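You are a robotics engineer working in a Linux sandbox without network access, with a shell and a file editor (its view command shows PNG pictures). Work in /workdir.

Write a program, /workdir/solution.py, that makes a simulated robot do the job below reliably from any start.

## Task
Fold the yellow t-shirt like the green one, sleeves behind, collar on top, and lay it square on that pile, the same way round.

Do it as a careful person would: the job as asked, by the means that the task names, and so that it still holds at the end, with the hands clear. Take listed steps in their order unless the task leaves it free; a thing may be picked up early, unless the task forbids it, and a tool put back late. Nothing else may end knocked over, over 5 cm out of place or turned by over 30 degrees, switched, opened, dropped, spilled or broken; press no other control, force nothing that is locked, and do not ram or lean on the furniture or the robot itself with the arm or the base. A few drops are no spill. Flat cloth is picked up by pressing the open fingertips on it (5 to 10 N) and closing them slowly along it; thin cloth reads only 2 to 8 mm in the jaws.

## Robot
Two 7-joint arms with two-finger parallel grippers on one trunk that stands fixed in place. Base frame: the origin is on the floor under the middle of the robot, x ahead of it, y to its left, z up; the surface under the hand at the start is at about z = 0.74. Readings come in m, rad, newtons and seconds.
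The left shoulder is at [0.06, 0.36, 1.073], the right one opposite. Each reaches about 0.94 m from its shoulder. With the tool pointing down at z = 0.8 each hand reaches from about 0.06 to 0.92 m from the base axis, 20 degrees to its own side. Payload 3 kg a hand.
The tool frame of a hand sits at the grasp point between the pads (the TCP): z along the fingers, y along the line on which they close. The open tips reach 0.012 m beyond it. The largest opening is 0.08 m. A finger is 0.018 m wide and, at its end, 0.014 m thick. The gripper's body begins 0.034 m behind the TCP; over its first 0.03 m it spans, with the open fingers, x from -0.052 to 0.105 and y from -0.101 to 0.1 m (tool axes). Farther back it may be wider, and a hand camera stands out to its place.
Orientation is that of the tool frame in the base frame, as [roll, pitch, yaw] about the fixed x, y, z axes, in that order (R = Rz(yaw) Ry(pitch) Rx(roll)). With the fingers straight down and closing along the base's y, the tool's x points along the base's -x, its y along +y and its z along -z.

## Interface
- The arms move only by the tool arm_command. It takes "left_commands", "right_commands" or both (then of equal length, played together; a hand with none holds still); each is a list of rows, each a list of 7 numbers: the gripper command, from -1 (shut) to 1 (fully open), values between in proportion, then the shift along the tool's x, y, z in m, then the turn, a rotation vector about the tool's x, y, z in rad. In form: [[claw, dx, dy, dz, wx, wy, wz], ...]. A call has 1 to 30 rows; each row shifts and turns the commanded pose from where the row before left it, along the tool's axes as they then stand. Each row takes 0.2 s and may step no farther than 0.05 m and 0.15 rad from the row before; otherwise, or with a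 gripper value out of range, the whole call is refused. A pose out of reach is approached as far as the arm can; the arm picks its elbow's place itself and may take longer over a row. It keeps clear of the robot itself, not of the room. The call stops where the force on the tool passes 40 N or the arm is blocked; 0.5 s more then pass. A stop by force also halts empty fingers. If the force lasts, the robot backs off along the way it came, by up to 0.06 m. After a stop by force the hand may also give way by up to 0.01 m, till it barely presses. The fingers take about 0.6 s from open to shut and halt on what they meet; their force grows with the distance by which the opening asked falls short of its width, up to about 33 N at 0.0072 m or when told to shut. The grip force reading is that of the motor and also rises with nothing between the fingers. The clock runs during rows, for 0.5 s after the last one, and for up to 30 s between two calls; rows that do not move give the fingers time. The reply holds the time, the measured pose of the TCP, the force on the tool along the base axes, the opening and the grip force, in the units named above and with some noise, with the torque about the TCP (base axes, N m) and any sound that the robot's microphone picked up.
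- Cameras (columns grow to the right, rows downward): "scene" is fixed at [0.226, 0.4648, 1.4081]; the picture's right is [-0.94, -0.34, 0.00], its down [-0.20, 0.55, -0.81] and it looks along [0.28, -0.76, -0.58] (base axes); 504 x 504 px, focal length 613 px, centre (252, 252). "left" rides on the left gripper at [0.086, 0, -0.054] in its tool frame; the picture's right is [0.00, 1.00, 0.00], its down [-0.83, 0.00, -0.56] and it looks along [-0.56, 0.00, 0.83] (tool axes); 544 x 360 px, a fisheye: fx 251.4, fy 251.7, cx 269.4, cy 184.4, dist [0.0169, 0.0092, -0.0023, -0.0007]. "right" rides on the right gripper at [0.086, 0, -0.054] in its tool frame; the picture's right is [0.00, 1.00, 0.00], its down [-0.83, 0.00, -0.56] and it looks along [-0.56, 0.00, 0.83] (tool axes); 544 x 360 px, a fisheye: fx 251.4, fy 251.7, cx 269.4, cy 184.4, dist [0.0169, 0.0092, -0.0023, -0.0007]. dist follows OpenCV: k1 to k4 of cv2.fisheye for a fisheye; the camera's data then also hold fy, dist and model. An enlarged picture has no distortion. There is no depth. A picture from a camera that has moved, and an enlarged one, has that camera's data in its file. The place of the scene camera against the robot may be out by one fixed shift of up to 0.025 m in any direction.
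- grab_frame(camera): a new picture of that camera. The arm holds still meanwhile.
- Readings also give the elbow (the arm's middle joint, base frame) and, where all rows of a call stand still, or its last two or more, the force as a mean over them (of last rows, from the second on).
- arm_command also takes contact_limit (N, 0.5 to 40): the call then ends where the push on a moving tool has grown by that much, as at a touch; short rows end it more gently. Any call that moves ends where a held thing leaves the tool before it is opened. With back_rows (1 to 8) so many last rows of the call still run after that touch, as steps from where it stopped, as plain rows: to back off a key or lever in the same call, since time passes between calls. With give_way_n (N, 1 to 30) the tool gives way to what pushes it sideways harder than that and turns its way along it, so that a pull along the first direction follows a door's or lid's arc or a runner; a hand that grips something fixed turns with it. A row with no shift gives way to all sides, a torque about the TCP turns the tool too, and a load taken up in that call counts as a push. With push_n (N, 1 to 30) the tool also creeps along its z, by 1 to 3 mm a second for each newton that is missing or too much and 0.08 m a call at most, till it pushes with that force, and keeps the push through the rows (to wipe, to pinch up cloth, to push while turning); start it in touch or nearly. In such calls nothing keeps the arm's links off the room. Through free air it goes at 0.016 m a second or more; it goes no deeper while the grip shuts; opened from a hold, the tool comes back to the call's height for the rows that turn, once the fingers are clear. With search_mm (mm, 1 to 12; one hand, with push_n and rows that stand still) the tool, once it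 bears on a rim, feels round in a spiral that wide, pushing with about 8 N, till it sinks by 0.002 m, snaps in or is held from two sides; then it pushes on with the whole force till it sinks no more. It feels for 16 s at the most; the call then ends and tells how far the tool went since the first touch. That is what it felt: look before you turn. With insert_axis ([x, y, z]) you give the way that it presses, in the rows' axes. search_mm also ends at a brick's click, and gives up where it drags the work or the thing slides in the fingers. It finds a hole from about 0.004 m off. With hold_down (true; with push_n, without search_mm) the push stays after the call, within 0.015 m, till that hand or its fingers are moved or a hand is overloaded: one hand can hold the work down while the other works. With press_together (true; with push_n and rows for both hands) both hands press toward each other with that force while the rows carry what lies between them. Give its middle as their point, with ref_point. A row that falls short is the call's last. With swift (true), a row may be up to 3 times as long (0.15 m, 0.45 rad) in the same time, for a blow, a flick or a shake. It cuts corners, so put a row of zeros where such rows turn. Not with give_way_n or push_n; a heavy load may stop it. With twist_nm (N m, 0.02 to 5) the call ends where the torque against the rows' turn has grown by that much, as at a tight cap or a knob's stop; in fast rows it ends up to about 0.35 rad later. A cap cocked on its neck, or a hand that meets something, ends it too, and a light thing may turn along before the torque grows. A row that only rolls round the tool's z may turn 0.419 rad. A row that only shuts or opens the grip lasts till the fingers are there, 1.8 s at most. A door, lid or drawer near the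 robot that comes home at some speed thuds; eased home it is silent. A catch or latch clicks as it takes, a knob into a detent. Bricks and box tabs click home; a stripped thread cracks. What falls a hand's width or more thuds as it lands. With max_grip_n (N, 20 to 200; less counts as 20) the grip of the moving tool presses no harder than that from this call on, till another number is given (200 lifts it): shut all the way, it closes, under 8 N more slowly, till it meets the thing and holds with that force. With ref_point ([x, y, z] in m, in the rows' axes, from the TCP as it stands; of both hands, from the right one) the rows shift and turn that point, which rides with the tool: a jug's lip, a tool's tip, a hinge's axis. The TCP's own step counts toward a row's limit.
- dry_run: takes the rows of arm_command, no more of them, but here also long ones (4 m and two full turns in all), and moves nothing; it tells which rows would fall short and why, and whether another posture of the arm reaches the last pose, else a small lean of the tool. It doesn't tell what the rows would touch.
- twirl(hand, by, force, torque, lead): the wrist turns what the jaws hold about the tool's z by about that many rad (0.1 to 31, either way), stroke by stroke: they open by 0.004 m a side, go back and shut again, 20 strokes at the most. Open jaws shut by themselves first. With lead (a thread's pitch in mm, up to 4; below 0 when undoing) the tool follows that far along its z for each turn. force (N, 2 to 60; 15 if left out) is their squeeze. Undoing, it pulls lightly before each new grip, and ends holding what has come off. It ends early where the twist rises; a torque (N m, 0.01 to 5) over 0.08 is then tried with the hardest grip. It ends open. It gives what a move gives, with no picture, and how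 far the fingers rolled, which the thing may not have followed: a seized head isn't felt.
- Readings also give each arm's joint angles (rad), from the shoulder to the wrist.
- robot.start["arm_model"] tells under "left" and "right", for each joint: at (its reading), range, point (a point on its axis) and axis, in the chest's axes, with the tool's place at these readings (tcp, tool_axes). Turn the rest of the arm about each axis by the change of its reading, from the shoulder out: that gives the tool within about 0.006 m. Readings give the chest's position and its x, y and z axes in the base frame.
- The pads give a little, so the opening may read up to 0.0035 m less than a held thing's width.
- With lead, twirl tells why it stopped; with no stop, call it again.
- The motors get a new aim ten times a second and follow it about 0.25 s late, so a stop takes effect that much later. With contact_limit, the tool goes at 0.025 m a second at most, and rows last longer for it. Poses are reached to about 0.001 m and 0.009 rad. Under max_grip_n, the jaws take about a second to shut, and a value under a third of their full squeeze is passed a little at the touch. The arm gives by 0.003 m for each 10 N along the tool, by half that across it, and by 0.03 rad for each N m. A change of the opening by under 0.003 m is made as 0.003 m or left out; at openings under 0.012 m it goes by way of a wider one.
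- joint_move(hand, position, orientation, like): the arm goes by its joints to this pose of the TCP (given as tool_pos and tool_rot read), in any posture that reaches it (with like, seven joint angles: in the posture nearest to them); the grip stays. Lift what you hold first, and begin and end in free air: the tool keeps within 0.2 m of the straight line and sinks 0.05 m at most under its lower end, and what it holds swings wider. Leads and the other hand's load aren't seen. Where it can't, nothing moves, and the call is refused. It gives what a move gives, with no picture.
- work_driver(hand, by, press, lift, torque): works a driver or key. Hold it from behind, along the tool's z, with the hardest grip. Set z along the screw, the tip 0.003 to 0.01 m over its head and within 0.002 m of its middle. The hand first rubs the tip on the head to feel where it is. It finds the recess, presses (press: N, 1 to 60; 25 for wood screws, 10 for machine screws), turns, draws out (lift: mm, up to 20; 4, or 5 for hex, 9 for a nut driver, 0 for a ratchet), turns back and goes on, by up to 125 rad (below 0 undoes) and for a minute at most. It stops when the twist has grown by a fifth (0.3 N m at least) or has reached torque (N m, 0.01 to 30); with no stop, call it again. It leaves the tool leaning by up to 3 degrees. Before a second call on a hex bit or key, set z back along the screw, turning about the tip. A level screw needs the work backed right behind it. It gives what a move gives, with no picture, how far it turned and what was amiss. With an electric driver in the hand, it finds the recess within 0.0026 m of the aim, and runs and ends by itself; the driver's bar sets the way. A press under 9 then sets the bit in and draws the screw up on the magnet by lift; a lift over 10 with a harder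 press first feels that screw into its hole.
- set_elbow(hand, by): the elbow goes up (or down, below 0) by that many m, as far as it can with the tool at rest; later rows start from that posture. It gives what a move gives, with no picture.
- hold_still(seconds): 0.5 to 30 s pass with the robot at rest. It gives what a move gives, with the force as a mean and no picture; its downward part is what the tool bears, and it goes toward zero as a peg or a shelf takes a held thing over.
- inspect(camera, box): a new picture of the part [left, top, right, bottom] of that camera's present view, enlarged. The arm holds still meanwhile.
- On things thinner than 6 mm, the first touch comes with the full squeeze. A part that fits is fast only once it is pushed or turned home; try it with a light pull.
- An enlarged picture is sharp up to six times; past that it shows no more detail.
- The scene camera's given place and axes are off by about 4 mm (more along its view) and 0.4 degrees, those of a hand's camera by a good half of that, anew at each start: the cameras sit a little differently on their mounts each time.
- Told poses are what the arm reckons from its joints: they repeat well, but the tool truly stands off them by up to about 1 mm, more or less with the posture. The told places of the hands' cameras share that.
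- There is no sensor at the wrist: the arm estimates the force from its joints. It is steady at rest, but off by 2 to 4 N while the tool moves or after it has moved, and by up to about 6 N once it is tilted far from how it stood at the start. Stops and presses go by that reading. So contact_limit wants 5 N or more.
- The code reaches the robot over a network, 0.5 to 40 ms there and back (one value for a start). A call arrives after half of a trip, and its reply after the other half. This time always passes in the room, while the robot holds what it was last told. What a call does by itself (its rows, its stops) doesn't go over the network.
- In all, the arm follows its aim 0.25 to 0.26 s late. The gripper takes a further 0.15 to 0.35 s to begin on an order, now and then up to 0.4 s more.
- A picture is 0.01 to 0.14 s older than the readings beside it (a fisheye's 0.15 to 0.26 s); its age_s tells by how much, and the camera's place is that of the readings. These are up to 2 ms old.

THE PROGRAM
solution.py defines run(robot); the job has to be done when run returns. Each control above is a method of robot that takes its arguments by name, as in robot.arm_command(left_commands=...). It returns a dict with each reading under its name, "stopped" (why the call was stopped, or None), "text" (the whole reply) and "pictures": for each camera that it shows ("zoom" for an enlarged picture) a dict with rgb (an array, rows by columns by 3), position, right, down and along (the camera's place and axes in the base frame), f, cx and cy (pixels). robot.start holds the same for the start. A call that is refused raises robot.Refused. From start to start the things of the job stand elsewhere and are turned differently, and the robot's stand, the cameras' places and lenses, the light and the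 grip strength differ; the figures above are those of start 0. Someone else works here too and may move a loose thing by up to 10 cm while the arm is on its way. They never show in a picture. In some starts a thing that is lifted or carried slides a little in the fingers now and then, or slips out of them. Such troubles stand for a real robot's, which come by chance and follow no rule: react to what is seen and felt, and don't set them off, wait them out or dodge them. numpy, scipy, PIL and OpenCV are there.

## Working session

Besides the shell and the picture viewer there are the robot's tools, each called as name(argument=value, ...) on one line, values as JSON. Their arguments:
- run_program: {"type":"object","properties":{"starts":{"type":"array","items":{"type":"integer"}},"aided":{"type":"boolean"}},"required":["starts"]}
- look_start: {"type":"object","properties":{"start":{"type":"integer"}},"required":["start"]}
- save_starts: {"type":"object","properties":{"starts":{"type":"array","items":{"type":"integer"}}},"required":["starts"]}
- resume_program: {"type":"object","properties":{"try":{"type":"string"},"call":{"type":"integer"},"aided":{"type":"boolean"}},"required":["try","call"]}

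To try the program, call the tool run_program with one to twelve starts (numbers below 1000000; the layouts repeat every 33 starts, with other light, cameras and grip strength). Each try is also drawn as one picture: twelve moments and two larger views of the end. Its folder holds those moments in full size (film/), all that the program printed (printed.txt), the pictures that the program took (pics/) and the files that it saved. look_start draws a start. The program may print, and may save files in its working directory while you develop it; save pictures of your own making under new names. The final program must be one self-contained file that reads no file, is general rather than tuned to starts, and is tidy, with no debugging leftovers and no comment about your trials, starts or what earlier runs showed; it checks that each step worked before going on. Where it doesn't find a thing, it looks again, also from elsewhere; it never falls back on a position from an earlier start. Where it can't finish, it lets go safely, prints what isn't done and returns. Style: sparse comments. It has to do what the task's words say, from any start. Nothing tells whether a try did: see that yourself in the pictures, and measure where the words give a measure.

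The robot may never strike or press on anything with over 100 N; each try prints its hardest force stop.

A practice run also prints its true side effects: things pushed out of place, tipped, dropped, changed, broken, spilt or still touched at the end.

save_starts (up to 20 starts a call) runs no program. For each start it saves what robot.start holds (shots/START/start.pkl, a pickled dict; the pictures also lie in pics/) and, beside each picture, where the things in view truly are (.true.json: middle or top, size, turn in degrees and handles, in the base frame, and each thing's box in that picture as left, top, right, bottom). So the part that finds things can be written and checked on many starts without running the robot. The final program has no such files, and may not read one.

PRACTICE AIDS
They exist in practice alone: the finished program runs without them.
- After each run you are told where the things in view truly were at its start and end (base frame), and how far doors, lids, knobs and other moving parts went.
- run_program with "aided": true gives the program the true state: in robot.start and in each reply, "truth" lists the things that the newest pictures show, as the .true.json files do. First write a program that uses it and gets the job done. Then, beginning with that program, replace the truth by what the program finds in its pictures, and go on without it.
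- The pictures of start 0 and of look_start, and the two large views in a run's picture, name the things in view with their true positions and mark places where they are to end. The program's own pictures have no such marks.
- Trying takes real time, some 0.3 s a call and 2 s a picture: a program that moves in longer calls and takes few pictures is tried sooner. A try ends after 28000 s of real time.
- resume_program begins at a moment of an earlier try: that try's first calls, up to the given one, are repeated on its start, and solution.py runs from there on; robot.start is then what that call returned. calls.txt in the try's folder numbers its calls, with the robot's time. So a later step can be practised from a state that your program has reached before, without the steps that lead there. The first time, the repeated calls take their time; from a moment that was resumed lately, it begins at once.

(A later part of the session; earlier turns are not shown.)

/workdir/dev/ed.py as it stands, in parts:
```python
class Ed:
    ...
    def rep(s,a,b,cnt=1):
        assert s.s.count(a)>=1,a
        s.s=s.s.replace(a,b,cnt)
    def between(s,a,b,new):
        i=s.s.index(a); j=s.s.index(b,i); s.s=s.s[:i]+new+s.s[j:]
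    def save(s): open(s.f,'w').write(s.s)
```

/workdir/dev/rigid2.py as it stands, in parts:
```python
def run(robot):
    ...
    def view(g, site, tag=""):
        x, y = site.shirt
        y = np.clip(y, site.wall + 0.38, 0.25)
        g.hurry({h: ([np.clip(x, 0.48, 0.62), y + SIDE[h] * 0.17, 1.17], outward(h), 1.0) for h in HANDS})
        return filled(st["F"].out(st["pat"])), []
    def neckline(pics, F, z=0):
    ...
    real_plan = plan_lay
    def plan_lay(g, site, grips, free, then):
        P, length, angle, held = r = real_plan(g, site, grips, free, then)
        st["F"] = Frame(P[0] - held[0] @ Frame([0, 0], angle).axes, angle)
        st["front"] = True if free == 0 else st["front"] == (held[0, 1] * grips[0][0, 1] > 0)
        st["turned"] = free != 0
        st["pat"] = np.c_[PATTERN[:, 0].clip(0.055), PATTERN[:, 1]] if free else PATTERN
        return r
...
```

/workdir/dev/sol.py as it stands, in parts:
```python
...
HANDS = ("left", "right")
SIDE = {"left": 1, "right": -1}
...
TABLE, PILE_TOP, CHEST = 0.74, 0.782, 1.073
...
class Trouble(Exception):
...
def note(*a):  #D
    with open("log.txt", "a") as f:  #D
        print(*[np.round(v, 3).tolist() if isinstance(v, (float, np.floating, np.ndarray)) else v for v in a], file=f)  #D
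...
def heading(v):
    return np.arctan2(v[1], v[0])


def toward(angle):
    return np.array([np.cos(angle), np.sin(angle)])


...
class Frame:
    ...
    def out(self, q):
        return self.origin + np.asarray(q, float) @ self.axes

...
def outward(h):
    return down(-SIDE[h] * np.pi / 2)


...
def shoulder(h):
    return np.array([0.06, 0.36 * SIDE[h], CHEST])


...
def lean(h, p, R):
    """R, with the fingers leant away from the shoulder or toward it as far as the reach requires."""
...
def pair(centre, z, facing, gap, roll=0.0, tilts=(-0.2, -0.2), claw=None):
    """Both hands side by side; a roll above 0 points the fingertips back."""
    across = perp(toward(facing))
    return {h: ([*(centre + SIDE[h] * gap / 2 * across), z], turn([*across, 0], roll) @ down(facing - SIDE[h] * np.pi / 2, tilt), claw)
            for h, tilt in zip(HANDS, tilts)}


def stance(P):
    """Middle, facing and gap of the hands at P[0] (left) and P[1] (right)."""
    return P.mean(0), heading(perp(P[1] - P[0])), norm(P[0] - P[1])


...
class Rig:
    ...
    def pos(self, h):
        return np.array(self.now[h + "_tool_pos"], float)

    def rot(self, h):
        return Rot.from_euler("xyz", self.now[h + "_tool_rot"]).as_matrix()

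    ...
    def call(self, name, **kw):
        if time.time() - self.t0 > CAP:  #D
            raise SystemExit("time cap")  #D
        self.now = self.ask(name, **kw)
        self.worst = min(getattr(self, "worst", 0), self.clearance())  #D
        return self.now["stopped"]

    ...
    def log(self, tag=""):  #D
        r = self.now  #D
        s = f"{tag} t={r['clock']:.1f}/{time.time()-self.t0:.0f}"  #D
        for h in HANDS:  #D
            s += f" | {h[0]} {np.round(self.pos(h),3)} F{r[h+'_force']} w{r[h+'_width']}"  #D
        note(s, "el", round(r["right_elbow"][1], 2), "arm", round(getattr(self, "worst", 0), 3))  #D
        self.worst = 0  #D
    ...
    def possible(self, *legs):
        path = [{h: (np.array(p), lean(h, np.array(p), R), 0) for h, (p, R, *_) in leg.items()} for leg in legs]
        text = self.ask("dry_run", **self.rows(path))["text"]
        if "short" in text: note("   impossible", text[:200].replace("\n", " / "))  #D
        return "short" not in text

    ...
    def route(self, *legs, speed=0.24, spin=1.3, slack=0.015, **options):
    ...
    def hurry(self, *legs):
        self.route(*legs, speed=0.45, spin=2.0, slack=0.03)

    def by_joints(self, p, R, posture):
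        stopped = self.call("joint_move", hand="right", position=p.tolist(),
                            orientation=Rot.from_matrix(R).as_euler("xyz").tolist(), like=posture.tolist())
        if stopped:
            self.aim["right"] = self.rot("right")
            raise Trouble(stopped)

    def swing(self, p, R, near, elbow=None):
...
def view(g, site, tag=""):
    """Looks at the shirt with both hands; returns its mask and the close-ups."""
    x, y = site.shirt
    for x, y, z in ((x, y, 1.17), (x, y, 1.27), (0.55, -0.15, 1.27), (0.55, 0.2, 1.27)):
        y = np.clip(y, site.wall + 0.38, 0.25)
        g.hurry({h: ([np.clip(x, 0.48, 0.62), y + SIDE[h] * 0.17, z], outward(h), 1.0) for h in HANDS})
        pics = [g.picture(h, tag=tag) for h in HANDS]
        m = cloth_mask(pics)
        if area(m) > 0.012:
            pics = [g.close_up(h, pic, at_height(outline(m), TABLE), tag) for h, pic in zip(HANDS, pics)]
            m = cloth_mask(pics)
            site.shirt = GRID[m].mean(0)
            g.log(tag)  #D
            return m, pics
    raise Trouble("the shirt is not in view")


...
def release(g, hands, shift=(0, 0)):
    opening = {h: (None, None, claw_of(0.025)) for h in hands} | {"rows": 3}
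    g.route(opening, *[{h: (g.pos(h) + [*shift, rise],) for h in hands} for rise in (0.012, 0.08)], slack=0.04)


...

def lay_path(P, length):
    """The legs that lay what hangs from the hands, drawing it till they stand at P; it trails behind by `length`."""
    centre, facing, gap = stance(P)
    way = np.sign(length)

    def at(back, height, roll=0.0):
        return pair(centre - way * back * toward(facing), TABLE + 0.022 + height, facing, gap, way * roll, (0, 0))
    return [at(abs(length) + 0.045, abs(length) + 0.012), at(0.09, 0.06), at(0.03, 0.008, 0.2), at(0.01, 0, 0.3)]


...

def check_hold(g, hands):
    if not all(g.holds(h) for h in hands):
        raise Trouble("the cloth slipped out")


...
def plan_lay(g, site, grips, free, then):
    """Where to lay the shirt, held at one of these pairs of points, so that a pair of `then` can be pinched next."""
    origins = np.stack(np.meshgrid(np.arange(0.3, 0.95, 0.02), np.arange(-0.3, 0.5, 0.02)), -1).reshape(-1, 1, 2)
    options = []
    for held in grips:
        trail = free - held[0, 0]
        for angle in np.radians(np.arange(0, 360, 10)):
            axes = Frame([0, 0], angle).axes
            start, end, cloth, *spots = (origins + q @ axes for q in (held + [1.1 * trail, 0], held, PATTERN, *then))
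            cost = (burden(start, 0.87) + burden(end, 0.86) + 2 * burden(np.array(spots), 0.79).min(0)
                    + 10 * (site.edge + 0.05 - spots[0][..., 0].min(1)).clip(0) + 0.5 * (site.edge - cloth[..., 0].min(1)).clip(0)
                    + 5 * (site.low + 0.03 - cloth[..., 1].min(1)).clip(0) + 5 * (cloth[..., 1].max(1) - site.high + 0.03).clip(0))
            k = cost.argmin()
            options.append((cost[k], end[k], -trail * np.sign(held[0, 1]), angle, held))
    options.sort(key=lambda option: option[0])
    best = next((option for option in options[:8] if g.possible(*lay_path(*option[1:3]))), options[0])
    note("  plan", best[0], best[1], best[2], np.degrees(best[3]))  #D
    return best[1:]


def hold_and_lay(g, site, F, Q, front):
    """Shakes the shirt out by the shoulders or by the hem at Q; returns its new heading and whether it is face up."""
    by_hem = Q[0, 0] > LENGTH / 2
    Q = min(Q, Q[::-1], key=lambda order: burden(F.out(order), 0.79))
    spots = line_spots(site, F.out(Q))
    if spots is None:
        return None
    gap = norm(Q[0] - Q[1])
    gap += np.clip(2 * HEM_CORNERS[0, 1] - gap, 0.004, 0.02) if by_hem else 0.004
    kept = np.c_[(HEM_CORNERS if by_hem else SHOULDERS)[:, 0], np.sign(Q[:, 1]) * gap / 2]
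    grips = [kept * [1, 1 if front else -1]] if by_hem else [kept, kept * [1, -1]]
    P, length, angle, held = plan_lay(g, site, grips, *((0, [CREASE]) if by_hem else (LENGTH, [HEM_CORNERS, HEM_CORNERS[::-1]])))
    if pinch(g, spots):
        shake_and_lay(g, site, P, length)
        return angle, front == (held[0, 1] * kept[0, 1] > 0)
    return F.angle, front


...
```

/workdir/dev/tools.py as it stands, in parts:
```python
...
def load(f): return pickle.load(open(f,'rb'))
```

```bash
cd /workdir; python3 -c "
import pickle,glob,numpy as np
for s in (0,1,25,5):
  print('start',s)
  for f in sorted(glob.glob(f'runs/024_start{s}/v*.pkl')):
    d=pickle.load(open(f,'rb'))['state']
    print(f.split('/')[-1], d['left_joint angles'], d['left_elbow'], d['right_joint angles'], d['right_elbow'])
print('023')
for s in (2,4):
  print('start',s)
  for f in sorted(glob.glob(f'runs/023_start{s}/v*_l.pkl')):
    d=pickle.load(open(f,'rb'))['state']
    print(f.split('/')[-1], d['left_joint angles'], d['left_elbow'], d['right_joint angles'], d['right_elbow'])
"; cat dev/fake.py; cat dev/kin.py | head -80
```

```text
start 0
v001_site_l.pkl [0.415, -0.442, 0.152, 2.061, 0.065, 1.52, 0.552] [-0.0008, 0.3732, 1.3938] [0.145, -0.583, 0.091, 2.253, 0.051, 1.47, 0.216] [-0.0453, -0.368, 1.3821]
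v002_site_r.pkl [0.415, -0.442, 0.152, 2.061, 0.065, 1.52, 0.552] [-0.0008, 0.3732, 1.3938] [0.145, -0.583, 0.091, 2.253, 0.051, 1.47, 0.216] [-0.0453, -0.368, 1.3821]
v003_pile_r.pkl [0.415, -0.442, 0.152, 2.061, 0.065, 1.518, 0.552] [-0.0008, 0.3732, 1.3938] [-0.019, -0.503, 0.192, 2.436, 0.101, 1.204, 1.609] [-0.0212, -0.3428, 1.3889]
v004_pile_rz.pkl [0.415, -0.442, 0.152, 2.061, 0.065, 1.518, 0.552] [-0.0008, 0.3732, 1.3938] [-0.019, -0.503, 0.192, 2.436, 0.101, 1.204, 1.609] [-0.0212, -0.3428, 1.3889]
start 1
v001_site_l.pkl [0.389, -0.454, 0.175, 2.068, 0.073, 1.517, 0.545] [-0.0061, 0.372, 1.3931] [0.065, -0.593, 0.154, 2.251, 0.086, 1.477, 0.183] [-0.0489, -0.3539, 1.3809]
v002_site_r.pkl [0.389, -0.454, 0.175, 2.068, 0.073, 1.517, 0.545] [-0.0061, 0.372, 1.3931] [0.065, -0.593, 0.154, 2.251, 0.086, 1.477, 0.183] [-0.0489, -0.3539, 1.3809]
v003_pile_r.pkl [0.389, -0.447, 0.175, 2.059, 0.075, 1.524, 0.543] [-0.004, 0.3709, 1.3929] [-0.045, 0.108, -0.031, 1.803, 0.005, 1.232, 1.422] [0.1759, -0.368, 1.3779]
v004_pile_rz.pkl [0.389, -0.447, 0.175, 2.059, 0.075, 1.524, 0.543] [-0.004, 0.3709, 1.3929] [-0.045, 0.108, -0.031, 1.803, 0.005, 1.232, 1.422] [0.1759, -0.368, 1.3779]
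start 25
v001_site_l.pkl [0.283, -0.456, 0.253, 2.058, 0.11, 1.525, 0.504] [-0.0101, 0.3591, 1.3919] [0.063, -0.585, 0.152, 2.244, 0.084, 1.477, 0.183] [-0.0472, -0.3541, 1.3818]
v002_site_r.pkl [0.283, -0.456, 0.253, 2.058, 0.11, 1.525, 0.504] [-0.0101, 0.3591, 1.3919] [0.063, -0.585, 0.152, 2.244, 0.084, 1.477, 0.183] [-0.0472, -0.3541, 1.3818]
v003_pile_r.pkl [0.283, -0.454, 0.253, 2.058, 0.11, 1.525, 0.506] [-0.0101, 0.3591, 1.3919] [-0.023, -0.281, 0.065, 2.248, 0.019, 1.176, 1.531] [0.051, -0.354, 1.3989]
v004_pile_rz.pkl [0.283, -0.454, 0.253, 2.058, 0.11, 1.525, 0.506] [-0.0101, 0.3591, 1.3919] [-0.023, -0.281, 0.065, 2.248, 0.019, 1.176, 1.531] [0.051, -0.354, 1.3989]
start 5
v001_site_l.pkl [0.335, -0.447, 0.213, 2.058, 0.091, 1.524, 0.525] [-0.0061, 0.364, 1.3931] [0.101, -0.583, 0.124, 2.248, 0.068, 1.475, 0.197] [-0.0459, -0.36, 1.3819]
v002_site_r.pkl [0.335, -0.447, 0.213, 2.058, 0.091, 1.524, 0.525] [-0.0061, 0.364, 1.3931] [0.101, -0.583, 0.124, 2.248, 0.068, 1.475, 0.197] [-0.0459, -0.36, 1.3819]
v003_pile_r.pkl [0.497, -0.412, -0.197, 2.152, -0.077, 1.396, -1.241] [0.022, 0.3989, 1.3949] [-0.016, -0.089, 0.176, 2.042, 0.016, 1.189, 1.653] [0.1129, -0.346, 1.395]
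v004_pile_rz.pkl [0.497, -0.412, -0.197, 2.152, -0.077, 1.396, -1.241] [0.022, 0.3989, 1.3949] [-0.016, -0.089, 0.176, 2.042, 0.016, 1.189, 1.653] [0.1129, -0.346, 1.395]
023
start 2
v001_site_l.pkl [0.55, -0.443, 0.047, 2.065, 0.024, 1.513, 0.59] [0.006, 0.389, 1.3941] [-0.016, -0.6, 0.213, 2.25, 0.117, 1.482, 0.148] [-0.0521, -0.3411, 1.379]
v005_flat_l.pkl [0.684, 0.155, 0.061, 1.614, -0.014, 1.381, -0.829] [0.1579, 0.274, 1.372] [0.435, -0.387, -0.433, 2.18, -0.162, 1.318, -1.504] [0.0289, -0.4117, 1.394]
v017_flat_l.pkl [0.171, -0.098, 0.113, 1.927, 0.012, 1.306, -1.29] [0.1089, 0.3419, 1.3951] [0.168, -0.024, 0.25, 1.847, 0.005, 1.311, -1.15] [0.1281, -0.328, 1.3911]
v021_flat_l.pkl [-0.726, -0.297, 0.766, 2.039, 0.206, 1.33, -1.609] [0.072, 0.294, 1.3932] [0.19, 0.073, 0.393, 1.728, -0.023, 1.347, -0.988] [0.1509, -0.31, 1.3828]
v029_flat_l.pkl [-0.812, -0.197, 1.025, 1.925, 0.173, 1.319, -1.41] [0.097, 0.297, 1.391] [0.213, -0.026, 0.204, 1.848, 0.003, 1.309, -1.152] [0.1272, -0.328, 1.391]
v033_flat_l.pkl [-1.463, 0.511, 2.0, 1.979, -0.473, 1.414, -0.899] [0.1481, 0.4759, 1.3648] [0.202, -0.082, 0.232, 1.906, 0.017, 1.312, -1.143] [0.1089, -0.3297, 1.394]
v037_flat_l.pkl [-0.581, -0.258, 0.796, 2.005, 0.192, 1.316, -1.419] [0.0719, 0.2972, 1.393] [0.154, -0.073, 0.283, 1.895, 0.012, 1.319, -1.136] [0.112, -0.329, 1.394]
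v041_flat_l.pkl [-0.419, -0.199, 0.658, 1.988, 0.127, 1.316, -1.375] [0.0822, 0.315, 1.3958] [0.134, -0.072, 0.291, 1.895, 0.023, 1.312, -1.147] [0.1131, -0.329, 1.3941]
v045_one_l.pkl [-0.714, -0.284, 0.906, 1.997, 0.23, 1.332, -1.459] [0.0721, 0.285, 1.391] [-0.016, -0.082, 0.438, 1.899, 0.037, 1.318, -1.15] [0.1089, -0.3259, 1.3939]
v049_strip_l.pkl [-0.284, -0.152, 0.555, 1.96, 0.084, 1.312, -1.332] [0.0928, 0.3242, 1.3961] [0.209, -0.065, 0.204, 1.89, 0.017, 1.316, -1.166] [0.1151, -0.3309, 1.3939]
v057_strip_l.pkl [-0.278, -0.138, 0.559, 1.946, 0.073, 1.316, -1.316] [0.097, 0.325, 1.396] [0.365, -0.058, 0.045, 1.883, 0.002, 1.312, -1.166] [0.1191, -0.3339, 1.393]
v061_turned_l.pkl [0.08, 0.342, 0.714, 1.351, -0.054, 1.415, -0.99] [0.2199, 0.2931, 1.3502] [0.791, -0.316, -0.51, 2.014, 0.031, 1.307, -1.103] [0.0683, -0.4091, 1.3962]
start 4
v001_site_l.pkl [0.391, -0.442, 0.173, 2.058, 0.073, 1.522, 0.543] [-0.0029, 0.3701, 1.393] [0.127, -0.581, 0.106, 2.246, 0.058, 1.475, 0.211] [-0.0451, -0.3651, 1.382]
v005_flat_l.pkl [0.417, 0.079, -0.03, 1.712, 0.003, 1.347, -1.183] [0.1591, 0.3191, 1.382] [0.178, 0.016, 0.103, 1.792, -0.002, 1.333, -1.29] [0.1441, -0.3359, 1.388]
v015_flat_l.pkl [0.293, -0.155, -0.152, 1.99, -0.024, 1.304, -1.421] [0.0938, 0.3629, 1.398] [0.176, 0.131, 0.403, 1.658, -0.054, 1.367, -0.988] [0.1689, -0.308, 1.376]
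v019_flat_l.pkl [-0.471, -0.061, 0.574, 1.873, 0.033, 1.321, -1.478] [0.1251, 0.3429, 1.3932] [0.126, 0.23, 0.457, 1.539, -0.101, 1.396, -0.981] [0.198, -0.3061, 1.364]
v023_flat_l.pkl [-0.602, -0.063, 0.696, 1.871, 0.049, 1.321, -1.487] [0.1259, 0.341, 1.392] [0.068, 0.237, 0.524, 1.539, -0.119, 1.395, -0.969] [0.2011, -0.3092, 1.3631]
v029_flat_l.pkl [-0.503, -0.178, 0.586, 1.979, 0.099, 1.314, -1.518] [0.092, 0.3249, 1.3959] [0.182, 0.12, 0.393, 1.672, -0.042, 1.356, -0.99] [0.1662, -0.3081, 1.378]
v033_flat_l.pkl [-0.599, -0.278, 0.721, 2.037, 0.188, 1.323, -1.517] [0.0679, 0.3001, 1.394] [0.141, -0.01, 0.372, 1.826, 0.007, 1.326, -1.065] [0.1281, -0.3199, 1.39]
v037_flat_l.pkl [-0.529, -0.049, 0.702, 1.852, 0.031, 1.325, -1.405] [0.128, 0.3378, 1.3921] [0.12, 0.162, 0.386, 1.62, -0.061, 1.374, -1.052] [0.182, -0.3141, 1.373]
v041_one_l.pkl [-0.693, -0.304, 0.805, 2.037, 0.222, 1.323, -1.539] [0.067, 0.2888, 1.3919] [-0.009, 0.0, 0.525, 1.812, 0.002, 1.337, -1.056] [0.1321, -0.3192, 1.389]
v045_flat_l.pkl [-0.738, -0.098, 0.895, 1.883, 0.082, 1.316, -1.436] [0.1191, 0.3261, 1.3931] [0.236, 0.122, 0.253, 1.66, -0.03, 1.361, -1.079] [0.17, -0.3118, 1.3771]
v049_flat_l.pkl [-0.579, -0.267, 0.71, 2.03, 0.18, 1.323, -1.504] [0.0699, 0.3022, 1.3942] [0.202, -0.017, 0.314, 1.833, 0.005, 1.323, -1.065] [0.1261, -0.3199, 1.3902]
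v053_flat_l.pkl [-0.391, -0.232, 0.541, 2.035, 0.127, 1.312, -1.461] [0.073, 0.3191, 1.3968] [0.208, -0.005, 0.304, 1.819, 0.005, 1.333, -1.058] [0.1301, -0.3199, 1.3889]
v057_flat_l.pkl [-0.276, -0.227, 0.436, 2.042, 0.103, 1.307, -1.443] [0.0711, 0.3271, 1.3981] [0.213, -0.007, 0.304, 1.822, 0.003, 1.328, -1.058] [0.1299, -0.3201, 1.3901]
v061_flat_l.pkl [-0.497, -0.047, 0.672, 1.855, 0.033, 1.318, -1.407] [0.1279, 0.339, 1.3921] [0.183, 0.155, 0.314, 1.625, -0.049, 1.37, -1.065] [0.179, -0.3122, 1.3729]
v065_flat_l.pkl [-0.686, -0.051, 0.862, 1.848, 0.035, 1.328, -1.403] [0.1289, 0.335, 1.3911] [0.119, 0.157, 0.386, 1.628, -0.059, 1.365, -1.061] [0.18, -0.315, 1.3729]
v069_flat_l.pkl [-0.716, 0.047, 0.96, 1.782, -0.04, 1.325, -1.325] [0.1511, 0.3499, 1.3859] [0.204, 0.171, 0.243, 1.6, -0.04, 1.377, -1.124] [0.1859, -0.3141, 1.371]
v073_one_l.pkl [-0.616, -0.274, 0.737, 2.03, 0.188, 1.325, -1.517] [0.0701, 0.299, 1.3939] [0.082, -0.014, 0.433, 1.827, 0.005, 1.328, -1.052] [0.128, -0.3199, 1.3901]
v077_flat_l.pkl [-0.639, -0.161, 0.801, 1.939, 0.119, 1.314, -1.442] [0.1001, 0.316, 1.3938] [0.236, 0.063, 0.246, 1.735, -0.019, 1.354, -1.084] [0.1521, -0.3171, 1.3831]
v081_flat_l.pkl [-0.475, -0.258, 0.616, 2.044, 0.154, 1.309, -1.48] [0.0679, 0.3109, 1.3958] [0.22, -0.01, 0.298, 1.826, 0.002, 1.323, -1.051] [0.1288, -0.32, 1.3899]
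v085_flat_l.pkl [-0.435, -0.042, 0.613, 1.85, 0.023, 1.325, -1.401] [0.129, 0.3399, 1.3921] [0.218, 0.148, 0.276, 1.628, -0.04, 1.367, -1.073] [0.1781, -0.3111, 1.3741]
v089_flat_l.pkl [-0.524, -0.044, 0.696, 1.852, 0.033, 1.321, -1.41] [0.129, 0.3391, 1.391] [0.154, 0.159, 0.347, 1.621, -0.054, 1.368, -1.061] [0.181, -0.3129, 1.3728]
v093_one_l.pkl [-0.644, -0.284, 0.759, 2.035, 0.208, 1.325, -1.531] [0.0689, 0.2958, 1.3929] [0.042, -0.01, 0.473, 1.822, 0.003, 1.326, -1.054] [0.129, -0.32, 1.39]
v097_strip_l.pkl [-0.419, -0.211, 0.593, 2.007, 0.119, 1.304, -1.438] [0.0788, 0.318, 1.3959] [0.225, -0.005, 0.262, 1.819, 0.005, 1.323, -1.087] [0.131, -0.3221, 1.3891]
v105_strip_l.pkl [-0.415, -0.188, 0.597, 1.988, 0.105, 1.312, -1.424] [0.086, 0.3211, 1.3959] [0.246, 0.002, 0.239, 1.812, -0.002, 1.325, -1.091] [0.1329, -0.321, 1.389]
v109_strip_l.pkl [-0.407, -0.192, 0.583, 1.993, 0.115, 1.309, -1.433] [0.0848, 0.3211, 1.3961] [0.166, 0.014, 0.319, 1.798, -0.002, 1.333, -1.087] [0.1369, -0.3209, 1.3878]
v113_flat_l.pkl [-0.695, -0.243, 0.82, 1.99, 0.185, 1.323, -1.501] [0.082, 0.3, 1.3929] [0.237, 0.026, 0.264, 1.784, -0.012, 1.339, -1.065] [0.141, -0.3179, 1.3869]
v121_flat_l.pkl [-0.562, -0.188, 0.578, 1.991, 0.103, 1.312, -1.587] [0.091, 0.3259, 1.3961] [0.248, 0.192, 0.393, 1.583, -0.077, 1.382, -0.916] [0.183, -0.2959, 1.3689]
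"""Kinematic stand-in: replays the pictures of a run in order. fake.py start run"""
import sys,pickle,numpy as np,runpy,os,glob,time
from scipy.spatial.transform import Rotation as Rot
M=runpy.run_path('/workdir/solution.py')
class Fake:
    class Refused(Exception): pass
    def __init__(s,start,pics):
        s.start=pickle.load(open(f'/workdir/shots/{start}/start.pkl','rb'))
        s.start['clock']=0.; s.st=dict(s.start); s.pics=pics; s.k=0; s.arm=M['Arm'](s.start['arm_model']['right'])
    def _set(s,st,q):
        st['right_joint angles']=np.round(q,3).tolist(); st['right_elbow']=s.arm.chain(q)[0][3].tolist()
    def arm_command(s,swift=False,**kw):
        st=dict(s.st,stopped=None)
        for h in ('left','right'):
            rows=kw.get(h+'_commands')
            if not rows: continue
            assert 1<=len(rows)<=30
            p=np.array(st[h+'_tool_pos']);R=Rot.from_euler('xyz',st[h+'_tool_rot']).as_matrix(); q=np.array(st['right_joint angles'])
            for r in rows:
                k=3 if swift else 1
                assert abs(r[0])<=1 and np.linalg.norm(r[1:4])<=0.05*k and np.linalg.norm(r[4:])<=0.15*k,r
                p=p+R@r[1:4];R=R@Rot.from_rotvec(r[4:]).as_matrix()
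                if h=='right': q=s.arm.step(q,p,R)
            if h=='right': s._set(st,q)
            st[h+'_tool_pos']=p.tolist();st[h+'_tool_rot']=Rot.from_matrix(R).as_euler('xyz').tolist();st[h+'_width']=max(0.004,(r[0]+1)*0.04)
        st['clock']+=0.5+0.2*max(len(kw.get(h+'_commands',[])) for h in ('left','right'))
        s.st=st; return st
    def joint_move(s,hand,position,orientation,like):
        st=dict(s.st,stopped=None); st['right_tool_pos']=position; st['right_tool_rot']=orientation; s._set(st,np.array(like)); st['clock']+=2; s.st=st; return st
    def dry_run(s,**kw): return {'text':'ok'}
    def _pic(s,name,suffix):
        c=[f for f in s.pics[s.k:] if f.endswith(suffix+'.pkl')]
        if not c: c=[f for f in s.pics if f.endswith(suffix+'.pkl')][-1:]
        else: s.k=s.pics.index(c[0])+1
        return dict(s.st,pictures={name:pickle.load(open(c[0],'rb'))})
    def grab_frame(s,camera):
        if sys._getframe(1).f_code.co_name!='ask': return {}
        return s._pic(camera,'_'+camera[0])
    def inspect(s,camera,box): return s._pic('zoom','_'+camera[0]+'z')
    def hold_still(s,seconds): return s.st
if __name__=='__main__':
    os.makedirs('/tmp/f',exist_ok=True); os.chdir('/tmp/f'); os.system('rm -f /tmp/f/*')
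    M['run'](Fake(int(sys.argv[1]),sorted(glob.glob(f'/workdir/runs/{sys.argv[2]}_start{sys.argv[1]}/v*.pkl'))))
    os.system(r"sed -e 's/ F\[[^]]*\]//g' -e 's/  */ /g' log.txt | grep -v -e '^ pile' -e possible | cut -c1-150")
from dev.tools import *
from scipy.optimize import least_squares
M=load('shots/25/start.pkl')['arm_model']
def fk(h,q):
    m=M[h]; R=np.eye(3); t=np.zeros(3); P=[];A=[]
    for a,p,d in zip(np.array(m['axis']),np.array(m['point']),np.array(q)-m['at']):
        P.append(R@p+t+[0,0,1.073]);A.append(R@a)
        S=turn(a,d); t=t+R@(p-S@p); R=R@S
    return np.array(P),np.array(A),R@m['tcp']+t+[0,0,1.073],R@np.array(m['tool_axes']).T
def ik(h,p,R,ey,q0=None):
    lo,hi=np.array(M[h]['range']).T
    def f(q):
        P,A,t,S=fk(h,q)
        return np.r_[10*(t-p),2*Rot.from_matrix(S.T@R).as_rotvec(),P[3,1]-ey,0.002*q]
    r=least_squares(f,q0 if q0 is not None else [0.3,0.3,0.1,2,0,1,0],bounds=(lo+0.05,hi-0.05))
    return r.x,np.abs(r.fun[:6]).max()
def wall(q):
    P,A,t,S=fk('right',q)
    el=min(P[3,1]+s*0.06*A[3,1] for s in (1,-1))-0.06
    bul=(P[5]-0.085*A[5])[1]-0.047
    l7=min((t-k*S[:,2])[1] for k in (0.12,0.3))-0.05
    return np.round([el,bul,l7],3)
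if __name__=='__main__':
    for px in (0.45,0.55,0.7):
      for tilt in (0,-0.14,-0.25):
        for ey in (-0.36,-0.26,-0.16,-0.1):
            q,e=ik('right',[px,-0.495,0.767],down(-np.pi/2,tilt),ey)
            print(px,tilt,ey,np.round(q,2),round(e,3),np.round(fk('right',q)[0][3],2),wall(q))
```

```bash
cd /workdir; cat dev/ed.py; cat > dev/p5.py <<'EOF'
from dev.ed import Ed
e=Ed()
e.rep('''        path = [{h: (np.array(p), lean(h, np.array(p), R), 0) for h, (p, R, *_) in leg.items()} for leg in legs]
''','''        path = [{h: (np.array(leg[h][0]), lean(h, np.array(leg[h][0]), leg[h][1]), 0) for h in HANDS} for leg in legs]
''')
e.rep('''    def by_joints(self, p, R, posture):
        stopped = self.call("joint_move", hand="right", position=p.tolist(),
                            orientation=Rot.from_matrix(R).as_euler("xyz").tolist(), like=posture.tolist())
        if stopped:
            self.aim["right"] = self.rot("right")
            raise Trouble(stopped)
''','''    def by_joints(self, p, R, posture, h="right"):
        stopped = self.call("joint_move", hand=h, position=p.tolist(),
                            orientation=Rot.from_matrix(R).as_euler("xyz").tolist(), like=posture.tolist())
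        if stopped:
            self.aim[h] = self.rot(h)
            raise Trouble(stopped)

    def untwist(self):
        """The upper arms creep round with repeated moves; this turns them back."""
        for h in HANDS:
            q, p = np.array(self.now[h + "_joint angles"]), self.pos(h)
            if abs(q[2]) > 0.45:
                q[[0, 2, 4]] = -heading(p - shoulder(h)), 0, 0
                self.by_joints(p, self.rot(h), q, h)
                note("   untwist", h, self.now[h + "_joint angles"])  #D
''')
e.rep('''        g.hurry({h: ([np.clip(x, 0.48, 0.62), y + SIDE[h] * 0.17, z], outward(h), 1.0) for h in HANDS})
        pics =''','''        g.hurry({h: ([np.clip(x, 0.48, 0.62), y + SIDE[h] * 0.17, z], outward(h), 1.0) for h in HANDS})
        g.untwist()
        pics =''')
e.between('def lay_path(','def check_hold(','''def lay_path(site, start, P, length):
    """The legs that lift the cloth from `start`, shake it, and draw it down to P so that it trails behind by `length`."""
    centre, facing, gap = stance(start)
    end, final, taut = stance(P)
    way = np.sign(length)

    def at(back, height, roll=0.0):
        return pair(end - way * back * toward(final), TABLE + 0.022 + height, final, taut, way * roll, (0, 0))
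    middle = np.clip(end - way * (abs(length) + 0.045) * toward(final), [0.5, site.low + 0.17], [0.6, 0.2])
    top = TABLE + abs(length) + 0.05
    rise = [pair(centre + k * (middle - centre), z, facing + k * (final - facing), gap + k * (taut - gap), 0, (0, 0))
            for k, z in ((0.1, 0.86), (0.4, (0.86 + top) / 2), (0.7, top - 0.04), (1, top))]
    shake = [pair(middle + ahead * toward(final), top + up, final, taut - slack, 0, (0, 0)) | {"speed": 0.55}
             for ahead, up, slack in ((0.04, -0.04, 0.06), (-0.03, 0.04, 0))]
    return rise, shake, [at(abs(length) + 0.045, abs(length) + 0.012), at(0.09, 0.06), at(0.03, 0.008, 0.2), at(0.01, 0, 0.3)]


def shake_and_lay(g, site, P, length, shakes=2):
    """Hangs the shirt from both hands, shakes it out, lays it down and lets go."""
    rise, shake, lay = lay_path(site, np.array([g.pos(h)[:2] for h in HANDS]), P, length)
    g.route(*rise, *shake * shakes, speed=0.3, spin=1.6, slack=0.04)
    g.log("  hung")  #D
    check_hold(g, HANDS)
    g.route(lay[0], {"rows": 2}, *lay[1:], slack=0.04)
    g.log("  laid")  #D
    ahead = toward(stance(P)[1])
    site.shirt = P.mean(0) - length / 2 * ahead
    release(g, HANDS, 0.015 * np.sign(length) * ahead)


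''')
e.rep('def plan_lay(g, site, grips, free, then):','def plan_lay(g, site, source, grips, free, then):')
e.rep('''    best = next((option for option in options[:8] if g.possible(*lay_path(*option[1:3]))), options[0])
''','''    best = next((option for option in options[:14] if g.possible(*sum(lay_path(site, source, *option[1:3]), []))), options[0])
''')
e.rep('plan_lay(g, site, grips, *(','plan_lay(g, site, F.out(Q), grips, *(')
e.save()
EOF
python3 -m dev.p5; sed -i 's/def plan_lay(g, site, grips, free, then):/def plan_lay(g, site, source, grips, free, then):/; s/real_plan(g, site, grips/real_plan(g, site, source, grips/; s/        return filled(st\["F"\].out(st\["pat"\])), \[\]/        g.untwist()\n&/' dev/rigid2.py; sed -i "s/st=dict(s.st,stopped=None); st\['right_tool_pos'\]=position; st\['right_tool_rot'\]=orientation; s._set(st,np.array(like));/st=dict(s.st,stopped=None); st[hand+'_tool_pos']=position; st[hand+'_tool_rot']=orientation; hand=='right' and s._set(st,np.array(like));/" dev/fake.py; cat dev/sol.py dev/rigid2.py > solution.py; python3 dev/fake.py 2 023 | tail -30
```

```text
class Ed:
    def __init__(s,f='/workdir/dev/sol.py'): s.f=f; s.s=open(f).read()
    def rep(s,a,b,cnt=1):
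        assert s.s.count(a)>=1,a
        s.s=s.s.replace(a,b,cnt)
    def between(s,a,b,new):
        i=s.s.index(a); j=s.s.index(b,i); s.s=s.s[:i]+new+s.s[j:]
    def save(s): open(s.f,'w').write(s.s)
 laid t=71.6/3 | l [0.73 0.262 0.842] w0.08 | r [ 0.73 -0.203 0.842] w0.08 el -0.25 arm -0.367
 untwist right [-0.39, 0.052, 0.0, 1.756, 0.0, 1.338, -1.198]
fit top 0.874 [0.496, 0.188] -41.156 hem 0.364 -4.589 off [-0.168, 0.071] area 0.11 bare/stray 307.8 0.0 front False
 hold (0, 0.07) [[0.056, 0.135], [0.056, -0.135]]
 plan 0.02 [[0.78, 0.137], [0.78, -0.137]] 0.376 180.0
 pinch t=79.0/3 | l [0.627 0.253 0.836] w0.036000000000000004 | r [0.449 0.05 0.836] w0.036000000000000004 el -0.26 arm -0.672
 hung t=82.9/4 | l [0.47 0.137 1.286] w0.036000000000000004 | r [ 0.47 -0.137 1.286] w0.036000000000000004 el -0.33 arm -0.443
 laid t=87.0/4 | l [0.77 0.137 0.842] w0.036000000000000004 | r [ 0.77 -0.137 0.842] w0.036000000000000004 el -0.3 arm -0.415
 untwist right [-0.343, 0.005, 0.0, 1.809, 0.0, 1.328, -1.225]
fit top 0.326 [0.8, -0.091] 170.061 hem 0.924 -180.0 off [-0.03, -0.02] area 0.137 bare/stray 200.4 134.76 front True
 hold (0.3, 1) [[0.422, 0.141], [0.422, -0.141]]
 plan 0.093 [[0.465, 0.295], [0.322, 0.048]] -0.423 150.0
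 pinch t=94.4/4 | l [0.417 0.14 0.836] w0.036000000000000004 | r [ 0.417 -0.142 0.836] w0.036000000000000004 el -0.32 arm -0.647
 hung t=98.5/4 | l [0.646 0.076 1.333] w0.036000000000000004 | r [ 0.503 -0.171 1.333] w0.036000000000000004 el -0.33 arm -0.445
 laid t=103.4/4 | l [0.474 0.29 0.842] w0.036000000000000004 | r [0.331 0.043 0.842] w0.036000000000000004 el -0.24 arm -0.338
fit top 0.878 [0.761, -0.04] 149.979 hem 0.834 149.846 off [0.002, 0.0] area 0.149 bare/stray 0.0 0.0 front True
 pinch t=109.0/5 | l [0.36 0.087 0.836] w0.036000000000000004 | r [ 0.672 -0.101 0.836] w0.036000000000000004 el -0.29 arm -0.434
 hung t=111.5/5 | l [0.604 0.311 1.21 ] w0.036000000000000004 | r [ 0.596 -0.06 1.21 ] w0.036000000000000004 el -0.3 arm -0.412
 laid t=115.8/5 | l [0.457 0.318 0.842] w0.036000000000000004 | r [ 0.45 -0.053 0.842] w0.036000000000000004 el -0.26 arm -0.369
one 0.838 [0.536, -0.1] 89.979 sides [0.098, 0.098, 0.098, 0.098, 0.098] bare/stray cm2 0.0 0.0
 pinch t=121.0/5 | l [0.615 0.309 0.836] w0.036000000000000004 | r [ 0.629 -0.053 0.836] w0.036000000000000004 el -0.23 arm -0.414
 up t=123.7/5 | l [0.476 0.308 0.965] w0.036000000000000004 | r [ 0.467 -0.063 0.987] w0.036000000000000004 el -0.32 arm -0.424
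 tucked t=126.0/5 | l [0.603 0.313 0.842] w0.036000000000000004 | r [ 0.617 -0.057 0.842] w0.036000000000000004 el -0.23 arm -0.345
strip 0.843 [0.537, -0.099] 90.008 widths [0.197, 0.197, 0.197, 0.197, 0.197] bare/stray cm2 0.0 0.0
 spots [[0.04, -0.086], [0.04, 0.085]]
 pinch t=132.3/6 | l [ 0.623 -0.059 0.836] w0.036000000000000004 | r [ 0.452 -0.059 0.836] w0.036000000000000004 el -0.27 arm -0.423
 hung t=136.2/6 | l [0.597 0.263 1.2 ] w0.036000000000000004 | r [0.503 0.099 1.2 ] w0.036000000000000004 el -0.28 arm -0.384
 turned t=138.7/6 | l [ 0.574 -0.041 1.22 ] w0.036000000000000004 | r [ 0.526 -0.224 1.22 ] w0.036000000000000004 el -0.36 arm -0.48
legs t=143.8/6 | l [ 0.598 -0.261 0.838] w0.036000000000000004 | r [ 0.55 -0.444 0.838] w0.036000000000000004 el -0.4 arm -0.518
end t=145.1/6 | l [ 0.598 -0.061 1.038] w0.036000000000000004 | r [ 0.55 -0.404 0.988] w0.036000000000000004 el -0.39 arm -0.537
```

```bash
cd /workdir; sed -i 's/q\[\[0, 2, 4\]\] = -heading(p - shoulder(h)), 0, 0/q[[0, 2, 4]] = -SIDE[h] * heading(p - shoulder(h)), 0, 0/' dev/sol.py; cat dev/sol.py dev/rigid2.py > solution.py; python3 dev/fake.py 2 023 | grep -E "untwist|end|TROU"
```

```text
 untwist right [0.39, 0.052, 0.0, 1.756, 0.0, 1.338, -1.198]
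 untwist right [0.523, 0.295, 0.0, 1.491, 0.0, 1.413, -1.158]
end t=145.1/6 | l [ 0.598 -0.061 1.038] w0.036000000000000004 | r [ 0.55 -0.404 0.988] w0.036000000000000004 el -0.38 arm -0.532
```

run_program(starts=[0,1,8,14,25,3,7,12], aided=true)

```text
start 0: the program ran to its end; ended at 192 s after 146 calls; force stops 0; side effects: none; picture: runs/025_start0/film.png
truly, at the start (base frame, m): yellow t-shirt middle [0.416, -0.048, 0.77], its own corners (two of the hem, then the upper outer ends) [[0.382, -0.034, 0.741], [0.395, 0.023, 0.742], [0.374, -0.013, 0.763], [0.45, -0.05, 0.741]], the middle of its top edge [0.454, 0.013, 0.743], 21% lying open; folded green t-shirt middle [0.417, -0.329, 0.771], turned -96.0 degrees; folded blue t-shirt middle [0.427, -0.332, 0.75], turned -99.0 degrees
truly, at the end (base frame, m): yellow t-shirt middle [0.416, -0.048, 0.77], its own corners (two of the hem, then the upper outer ends) [[0.382, -0.034, 0.741], [0.395, 0.023, 0.742], [0.374, -0.012, 0.763], [0.45, -0.05, 0.741]], the middle of its top edge [0.454, 0.013, 0.742], 21% lying open; folded green t-shirt middle [0.417, -0.329, 0.771], turned -96.0 degrees; folded blue t-shirt middle [0.427, -0.332, 0.75], turned -99.0 degrees

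start 1: the program ran to its end; ended at 181 s after 144 calls; force stops 0; side effects: none; picture: runs/025_start1/film.png
truly, at the start (base frame, m): yellow t-shirt middle [0.687, -0.162, 0.77], its own corners (two of the hem, then the upper outer ends) [[0.651, -0.166, 0.741], [0.635, -0.11, 0.742], [0.634, -0.151, 0.763], [0.718, -0.148, 0.741]], the middle of its top edge [0.691, -0.09, 0.743], 21% lying open; folded green t-shirt middle [0.641, -0.439, 0.771], turned -56.0 degrees; folded blue t-shirt middle [0.645, -0.434, 0.75], turned -58.0 degrees
truly, at the end (base frame, m): yellow t-shirt middle [0.687, -0.162, 0.77], its own corners (two of the hem, then the upper outer ends) [[0.651, -0.166, 0.741], [0.635, -0.11, 0.742], [0.634, -0.151, 0.763], [0.718, -0.148, 0.741]], the middle of its top edge [0.691, -0.09, 0.743], 21% lying open; folded green t-shirt middle [0.641, -0.439, 0.771], turned -56.0 degrees; folded blue t-shirt middle [0.645, -0.434, 0.75], turned -58.0 degrees

start 8: the program ran to its end; ended at 182 s after 143 calls; force stops 0; side effects: none; picture: runs/025_start8/film.png
truly, at the start (base frame, m): yellow t-shirt middle [0.669, -0.003, 0.77], its own corners (two of the hem, then the upper outer ends) [[0.633, 0.003, 0.741], [0.633, 0.062, 0.742], [0.62, 0.022, 0.763], [0.703, 0.003, 0.741]], the middle of its top edge [0.692, 0.065, 0.743], 21% lying open; folded green t-shirt middle [0.599, -0.378, 0.771], turned -101.0 degrees; folded blue t-shirt middle [0.609, -0.38, 0.75], turned -103.0 degrees
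truly, at the end (base frame, m): yellow t-shirt middle [0.671, 0.0, 0.767], its own corners (two of the hem, then the upper outer ends) [[0.633, 0.003, 0.742], [0.634, 0.063, 0.742], [0.618, 0.027, 0.76], [0.703, 0.003, 0.741]], the middle of its top edge [0.694, 0.067, 0.741], 21% lying open; folded green t-shirt middle [0.599, -0.378, 0.771], turned -101.0 degrees; folded blue t-shirt middle [0.609, -0.38, 0.75], turned -103.0 degrees

start 14: the program ran to its end; ended at 190 s after 148 calls; force stops 0; side effects: none; picture: runs/025_start14/film.png
truly, at the start (base frame, m): yellow t-shirt middle [0.574, -0.051, 0.77], its own corners (two of the hem, then the upper outer ends) [[0.547, -0.026, 0.741], [0.579, 0.023, 0.742], [0.547, -0.004, 0.763], [0.605, -0.065, 0.741]], the middle of its top edge [0.63, -0.006, 0.743], 21% lying open; folded green t-shirt middle [0.712, -0.358, 0.771], turned -112.0 degrees; folded blue t-shirt middle [0.721, -0.354, 0.75], turned -114.0 degrees
truly, at the end (base frame, m): yellow t-shirt middle [0.574, -0.051, 0.77], its own corners (two of the hem, then the upper outer ends) [[0.547, -0.026, 0.741], [0.579, 0.023, 0.742], [0.547, -0.004, 0.763], [0.605, -0.065, 0.741]], the middle of its top edge [0.63, -0.006, 0.743], 21% lying open; folded green t-shirt middle [0.712, -0.358, 0.771], turned -112.0 degrees; folded blue t-shirt middle [0.721, -0.354, 0.75], turned -114.0 degrees

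start 25: the program ran to its end; ended at 188 s after 144 calls; force stops 0; side effects: none; picture: runs/025_start25/film.png
truly, at the start (base frame, m): yellow t-shirt middle [0.604, -0.041, 0.77], its own corners (two of the hem, then the upper outer ends) [[0.567, -0.044, 0.741], [0.553, 0.013, 0.742], [0.55, -0.029, 0.763], [0.635, -0.027, 0.741]], the middle of its top edge [0.609, 0.031, 0.743], 21% lying open; folded green t-shirt middle [0.519, -0.384, 0.771], turned -96.0 degrees; folded blue t-shirt middle [0.529, -0.387, 0.75], turned -99.0 degrees; scrap tray middle [0.768, 0.525, 0.751], turned -90.0 degrees
truly, at the end (base frame, m): yellow t-shirt middle [0.606, -0.037, 0.767], its own corners (two of the hem, then the upper outer ends) [[0.567, -0.044, 0.741], [0.553, 0.014, 0.742], [0.548, -0.025, 0.76], [0.635, -0.027, 0.741]], the middle of its top edge [0.61, 0.034, 0.741], 22% lying open; folded green t-shirt middle [0.519, -0.384, 0.771], turned -96.0 degrees; folded blue t-shirt middle [0.529, -0.387, 0.75], turned -99.0 degrees

start 3: the program ran to its end; ended at 198 s after 149 calls; force stops 0; side effects: none; picture: runs/025_start3/film.png
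truly, at the start (base frame, m): yellow t-shirt middle [0.455, -0.058, 0.77], its own corners (two of the hem, then the upper outer ends) [[0.425, -0.037, 0.741], [0.451, 0.016, 0.742], [0.422, -0.014, 0.763], [0.488, -0.067, 0.741]], the middle of its top edge [0.506, -0.006, 0.743], 21% lying open; folded green t-shirt middle [0.517, -0.325, 0.771], turned -71.0 degrees; folded blue t-shirt middle [0.526, -0.315, 0.75], turned -73.0 degrees
truly, at the end (base frame, m): yellow t-shirt middle [0.455, -0.058, 0.77], its own corners (two of the hem, then the upper outer ends) [[0.425, -0.037, 0.741], [0.451, 0.016, 0.742], [0.422, -0.014, 0.763], [0.488, -0.067, 0.741]], the middle of its top edge [0.506, -0.006, 0.743], 21% lying open; folded green t-shirt middle [0.517, -0.325, 0.771], turned -71.0 degrees; folded blue t-shirt middle [0.526, -0.315, 0.75], turned -73.0 degrees

start 7: the program ran to its end; ended at 191 s after 145 calls; force stops 0; side effects: none; picture: runs/025_start7/film.png
truly, at the start (base frame, m): yellow t-shirt middle [0.542, -0.11, 0.77], its own corners (two of the hem, then the upper outer ends) [[0.513, -0.087, 0.741], [0.542, -0.036, 0.742], [0.511, -0.064, 0.763], [0.574, -0.121, 0.741]], the middle of its top edge [0.595, -0.061, 0.743], 21% lying open; folded green t-shirt middle [0.539, -0.424, 0.771], turned -71.0 degrees; folded blue t-shirt middle [0.547, -0.414, 0.75], turned -74.0 degrees
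truly, at the end (base frame, m): yellow t-shirt middle [0.542, -0.11, 0.77], its own corners (two of the hem, then the upper outer ends) [[0.513, -0.087, 0.741], [0.542, -0.036, 0.742], [0.511, -0.064, 0.763], [0.574, -0.121, 0.741]], the middle of its top edge [0.595, -0.061, 0.743], 21% lying open; folded green t-shirt middle [0.539, -0.424, 0.771], turned -71.0 degrees; folded blue t-shirt middle [0.547, -0.414, 0.75], turned -74.0 degrees

start 12: the program ran to its end; ended at 183 s after 143 calls; force stops 0; side effects: none; picture: runs/025_start12/film.png
truly, at the start (base frame, m): yellow t-shirt middle [0.532, -0.053, 0.77], its own corners (two of the hem, then the upper outer ends) [[0.504, -0.029, 0.741], [0.534, 0.021, 0.742], [0.503, -0.006, 0.763], [0.564, -0.065, 0.741]], the middle of its top edge [0.587, -0.006, 0.743], 21% lying open; folded green t-shirt middle [0.557, -0.366, 0.771], turned -93.0 degrees; folded blue t-shirt middle [0.567, -0.366, 0.75], turned -95.0 degrees
truly, at the end (base frame, m): yellow t-shirt middle [0.532, -0.053, 0.77], its own corners (two of the hem, then the upper outer ends) [[0.504, -0.029, 0.741], [0.534, 0.021, 0.742], [0.503, -0.006, 0.763], [0.564, -0.065, 0.741]], the middle of its top edge [0.587, -0.006, 0.743], 21% lying open; folded green t-shirt middle [0.557, -0.366, 0.771], turned -93.0 degrees; folded blue t-shirt middle [0.567, -0.366, 0.75], turned -95.0 degrees
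```

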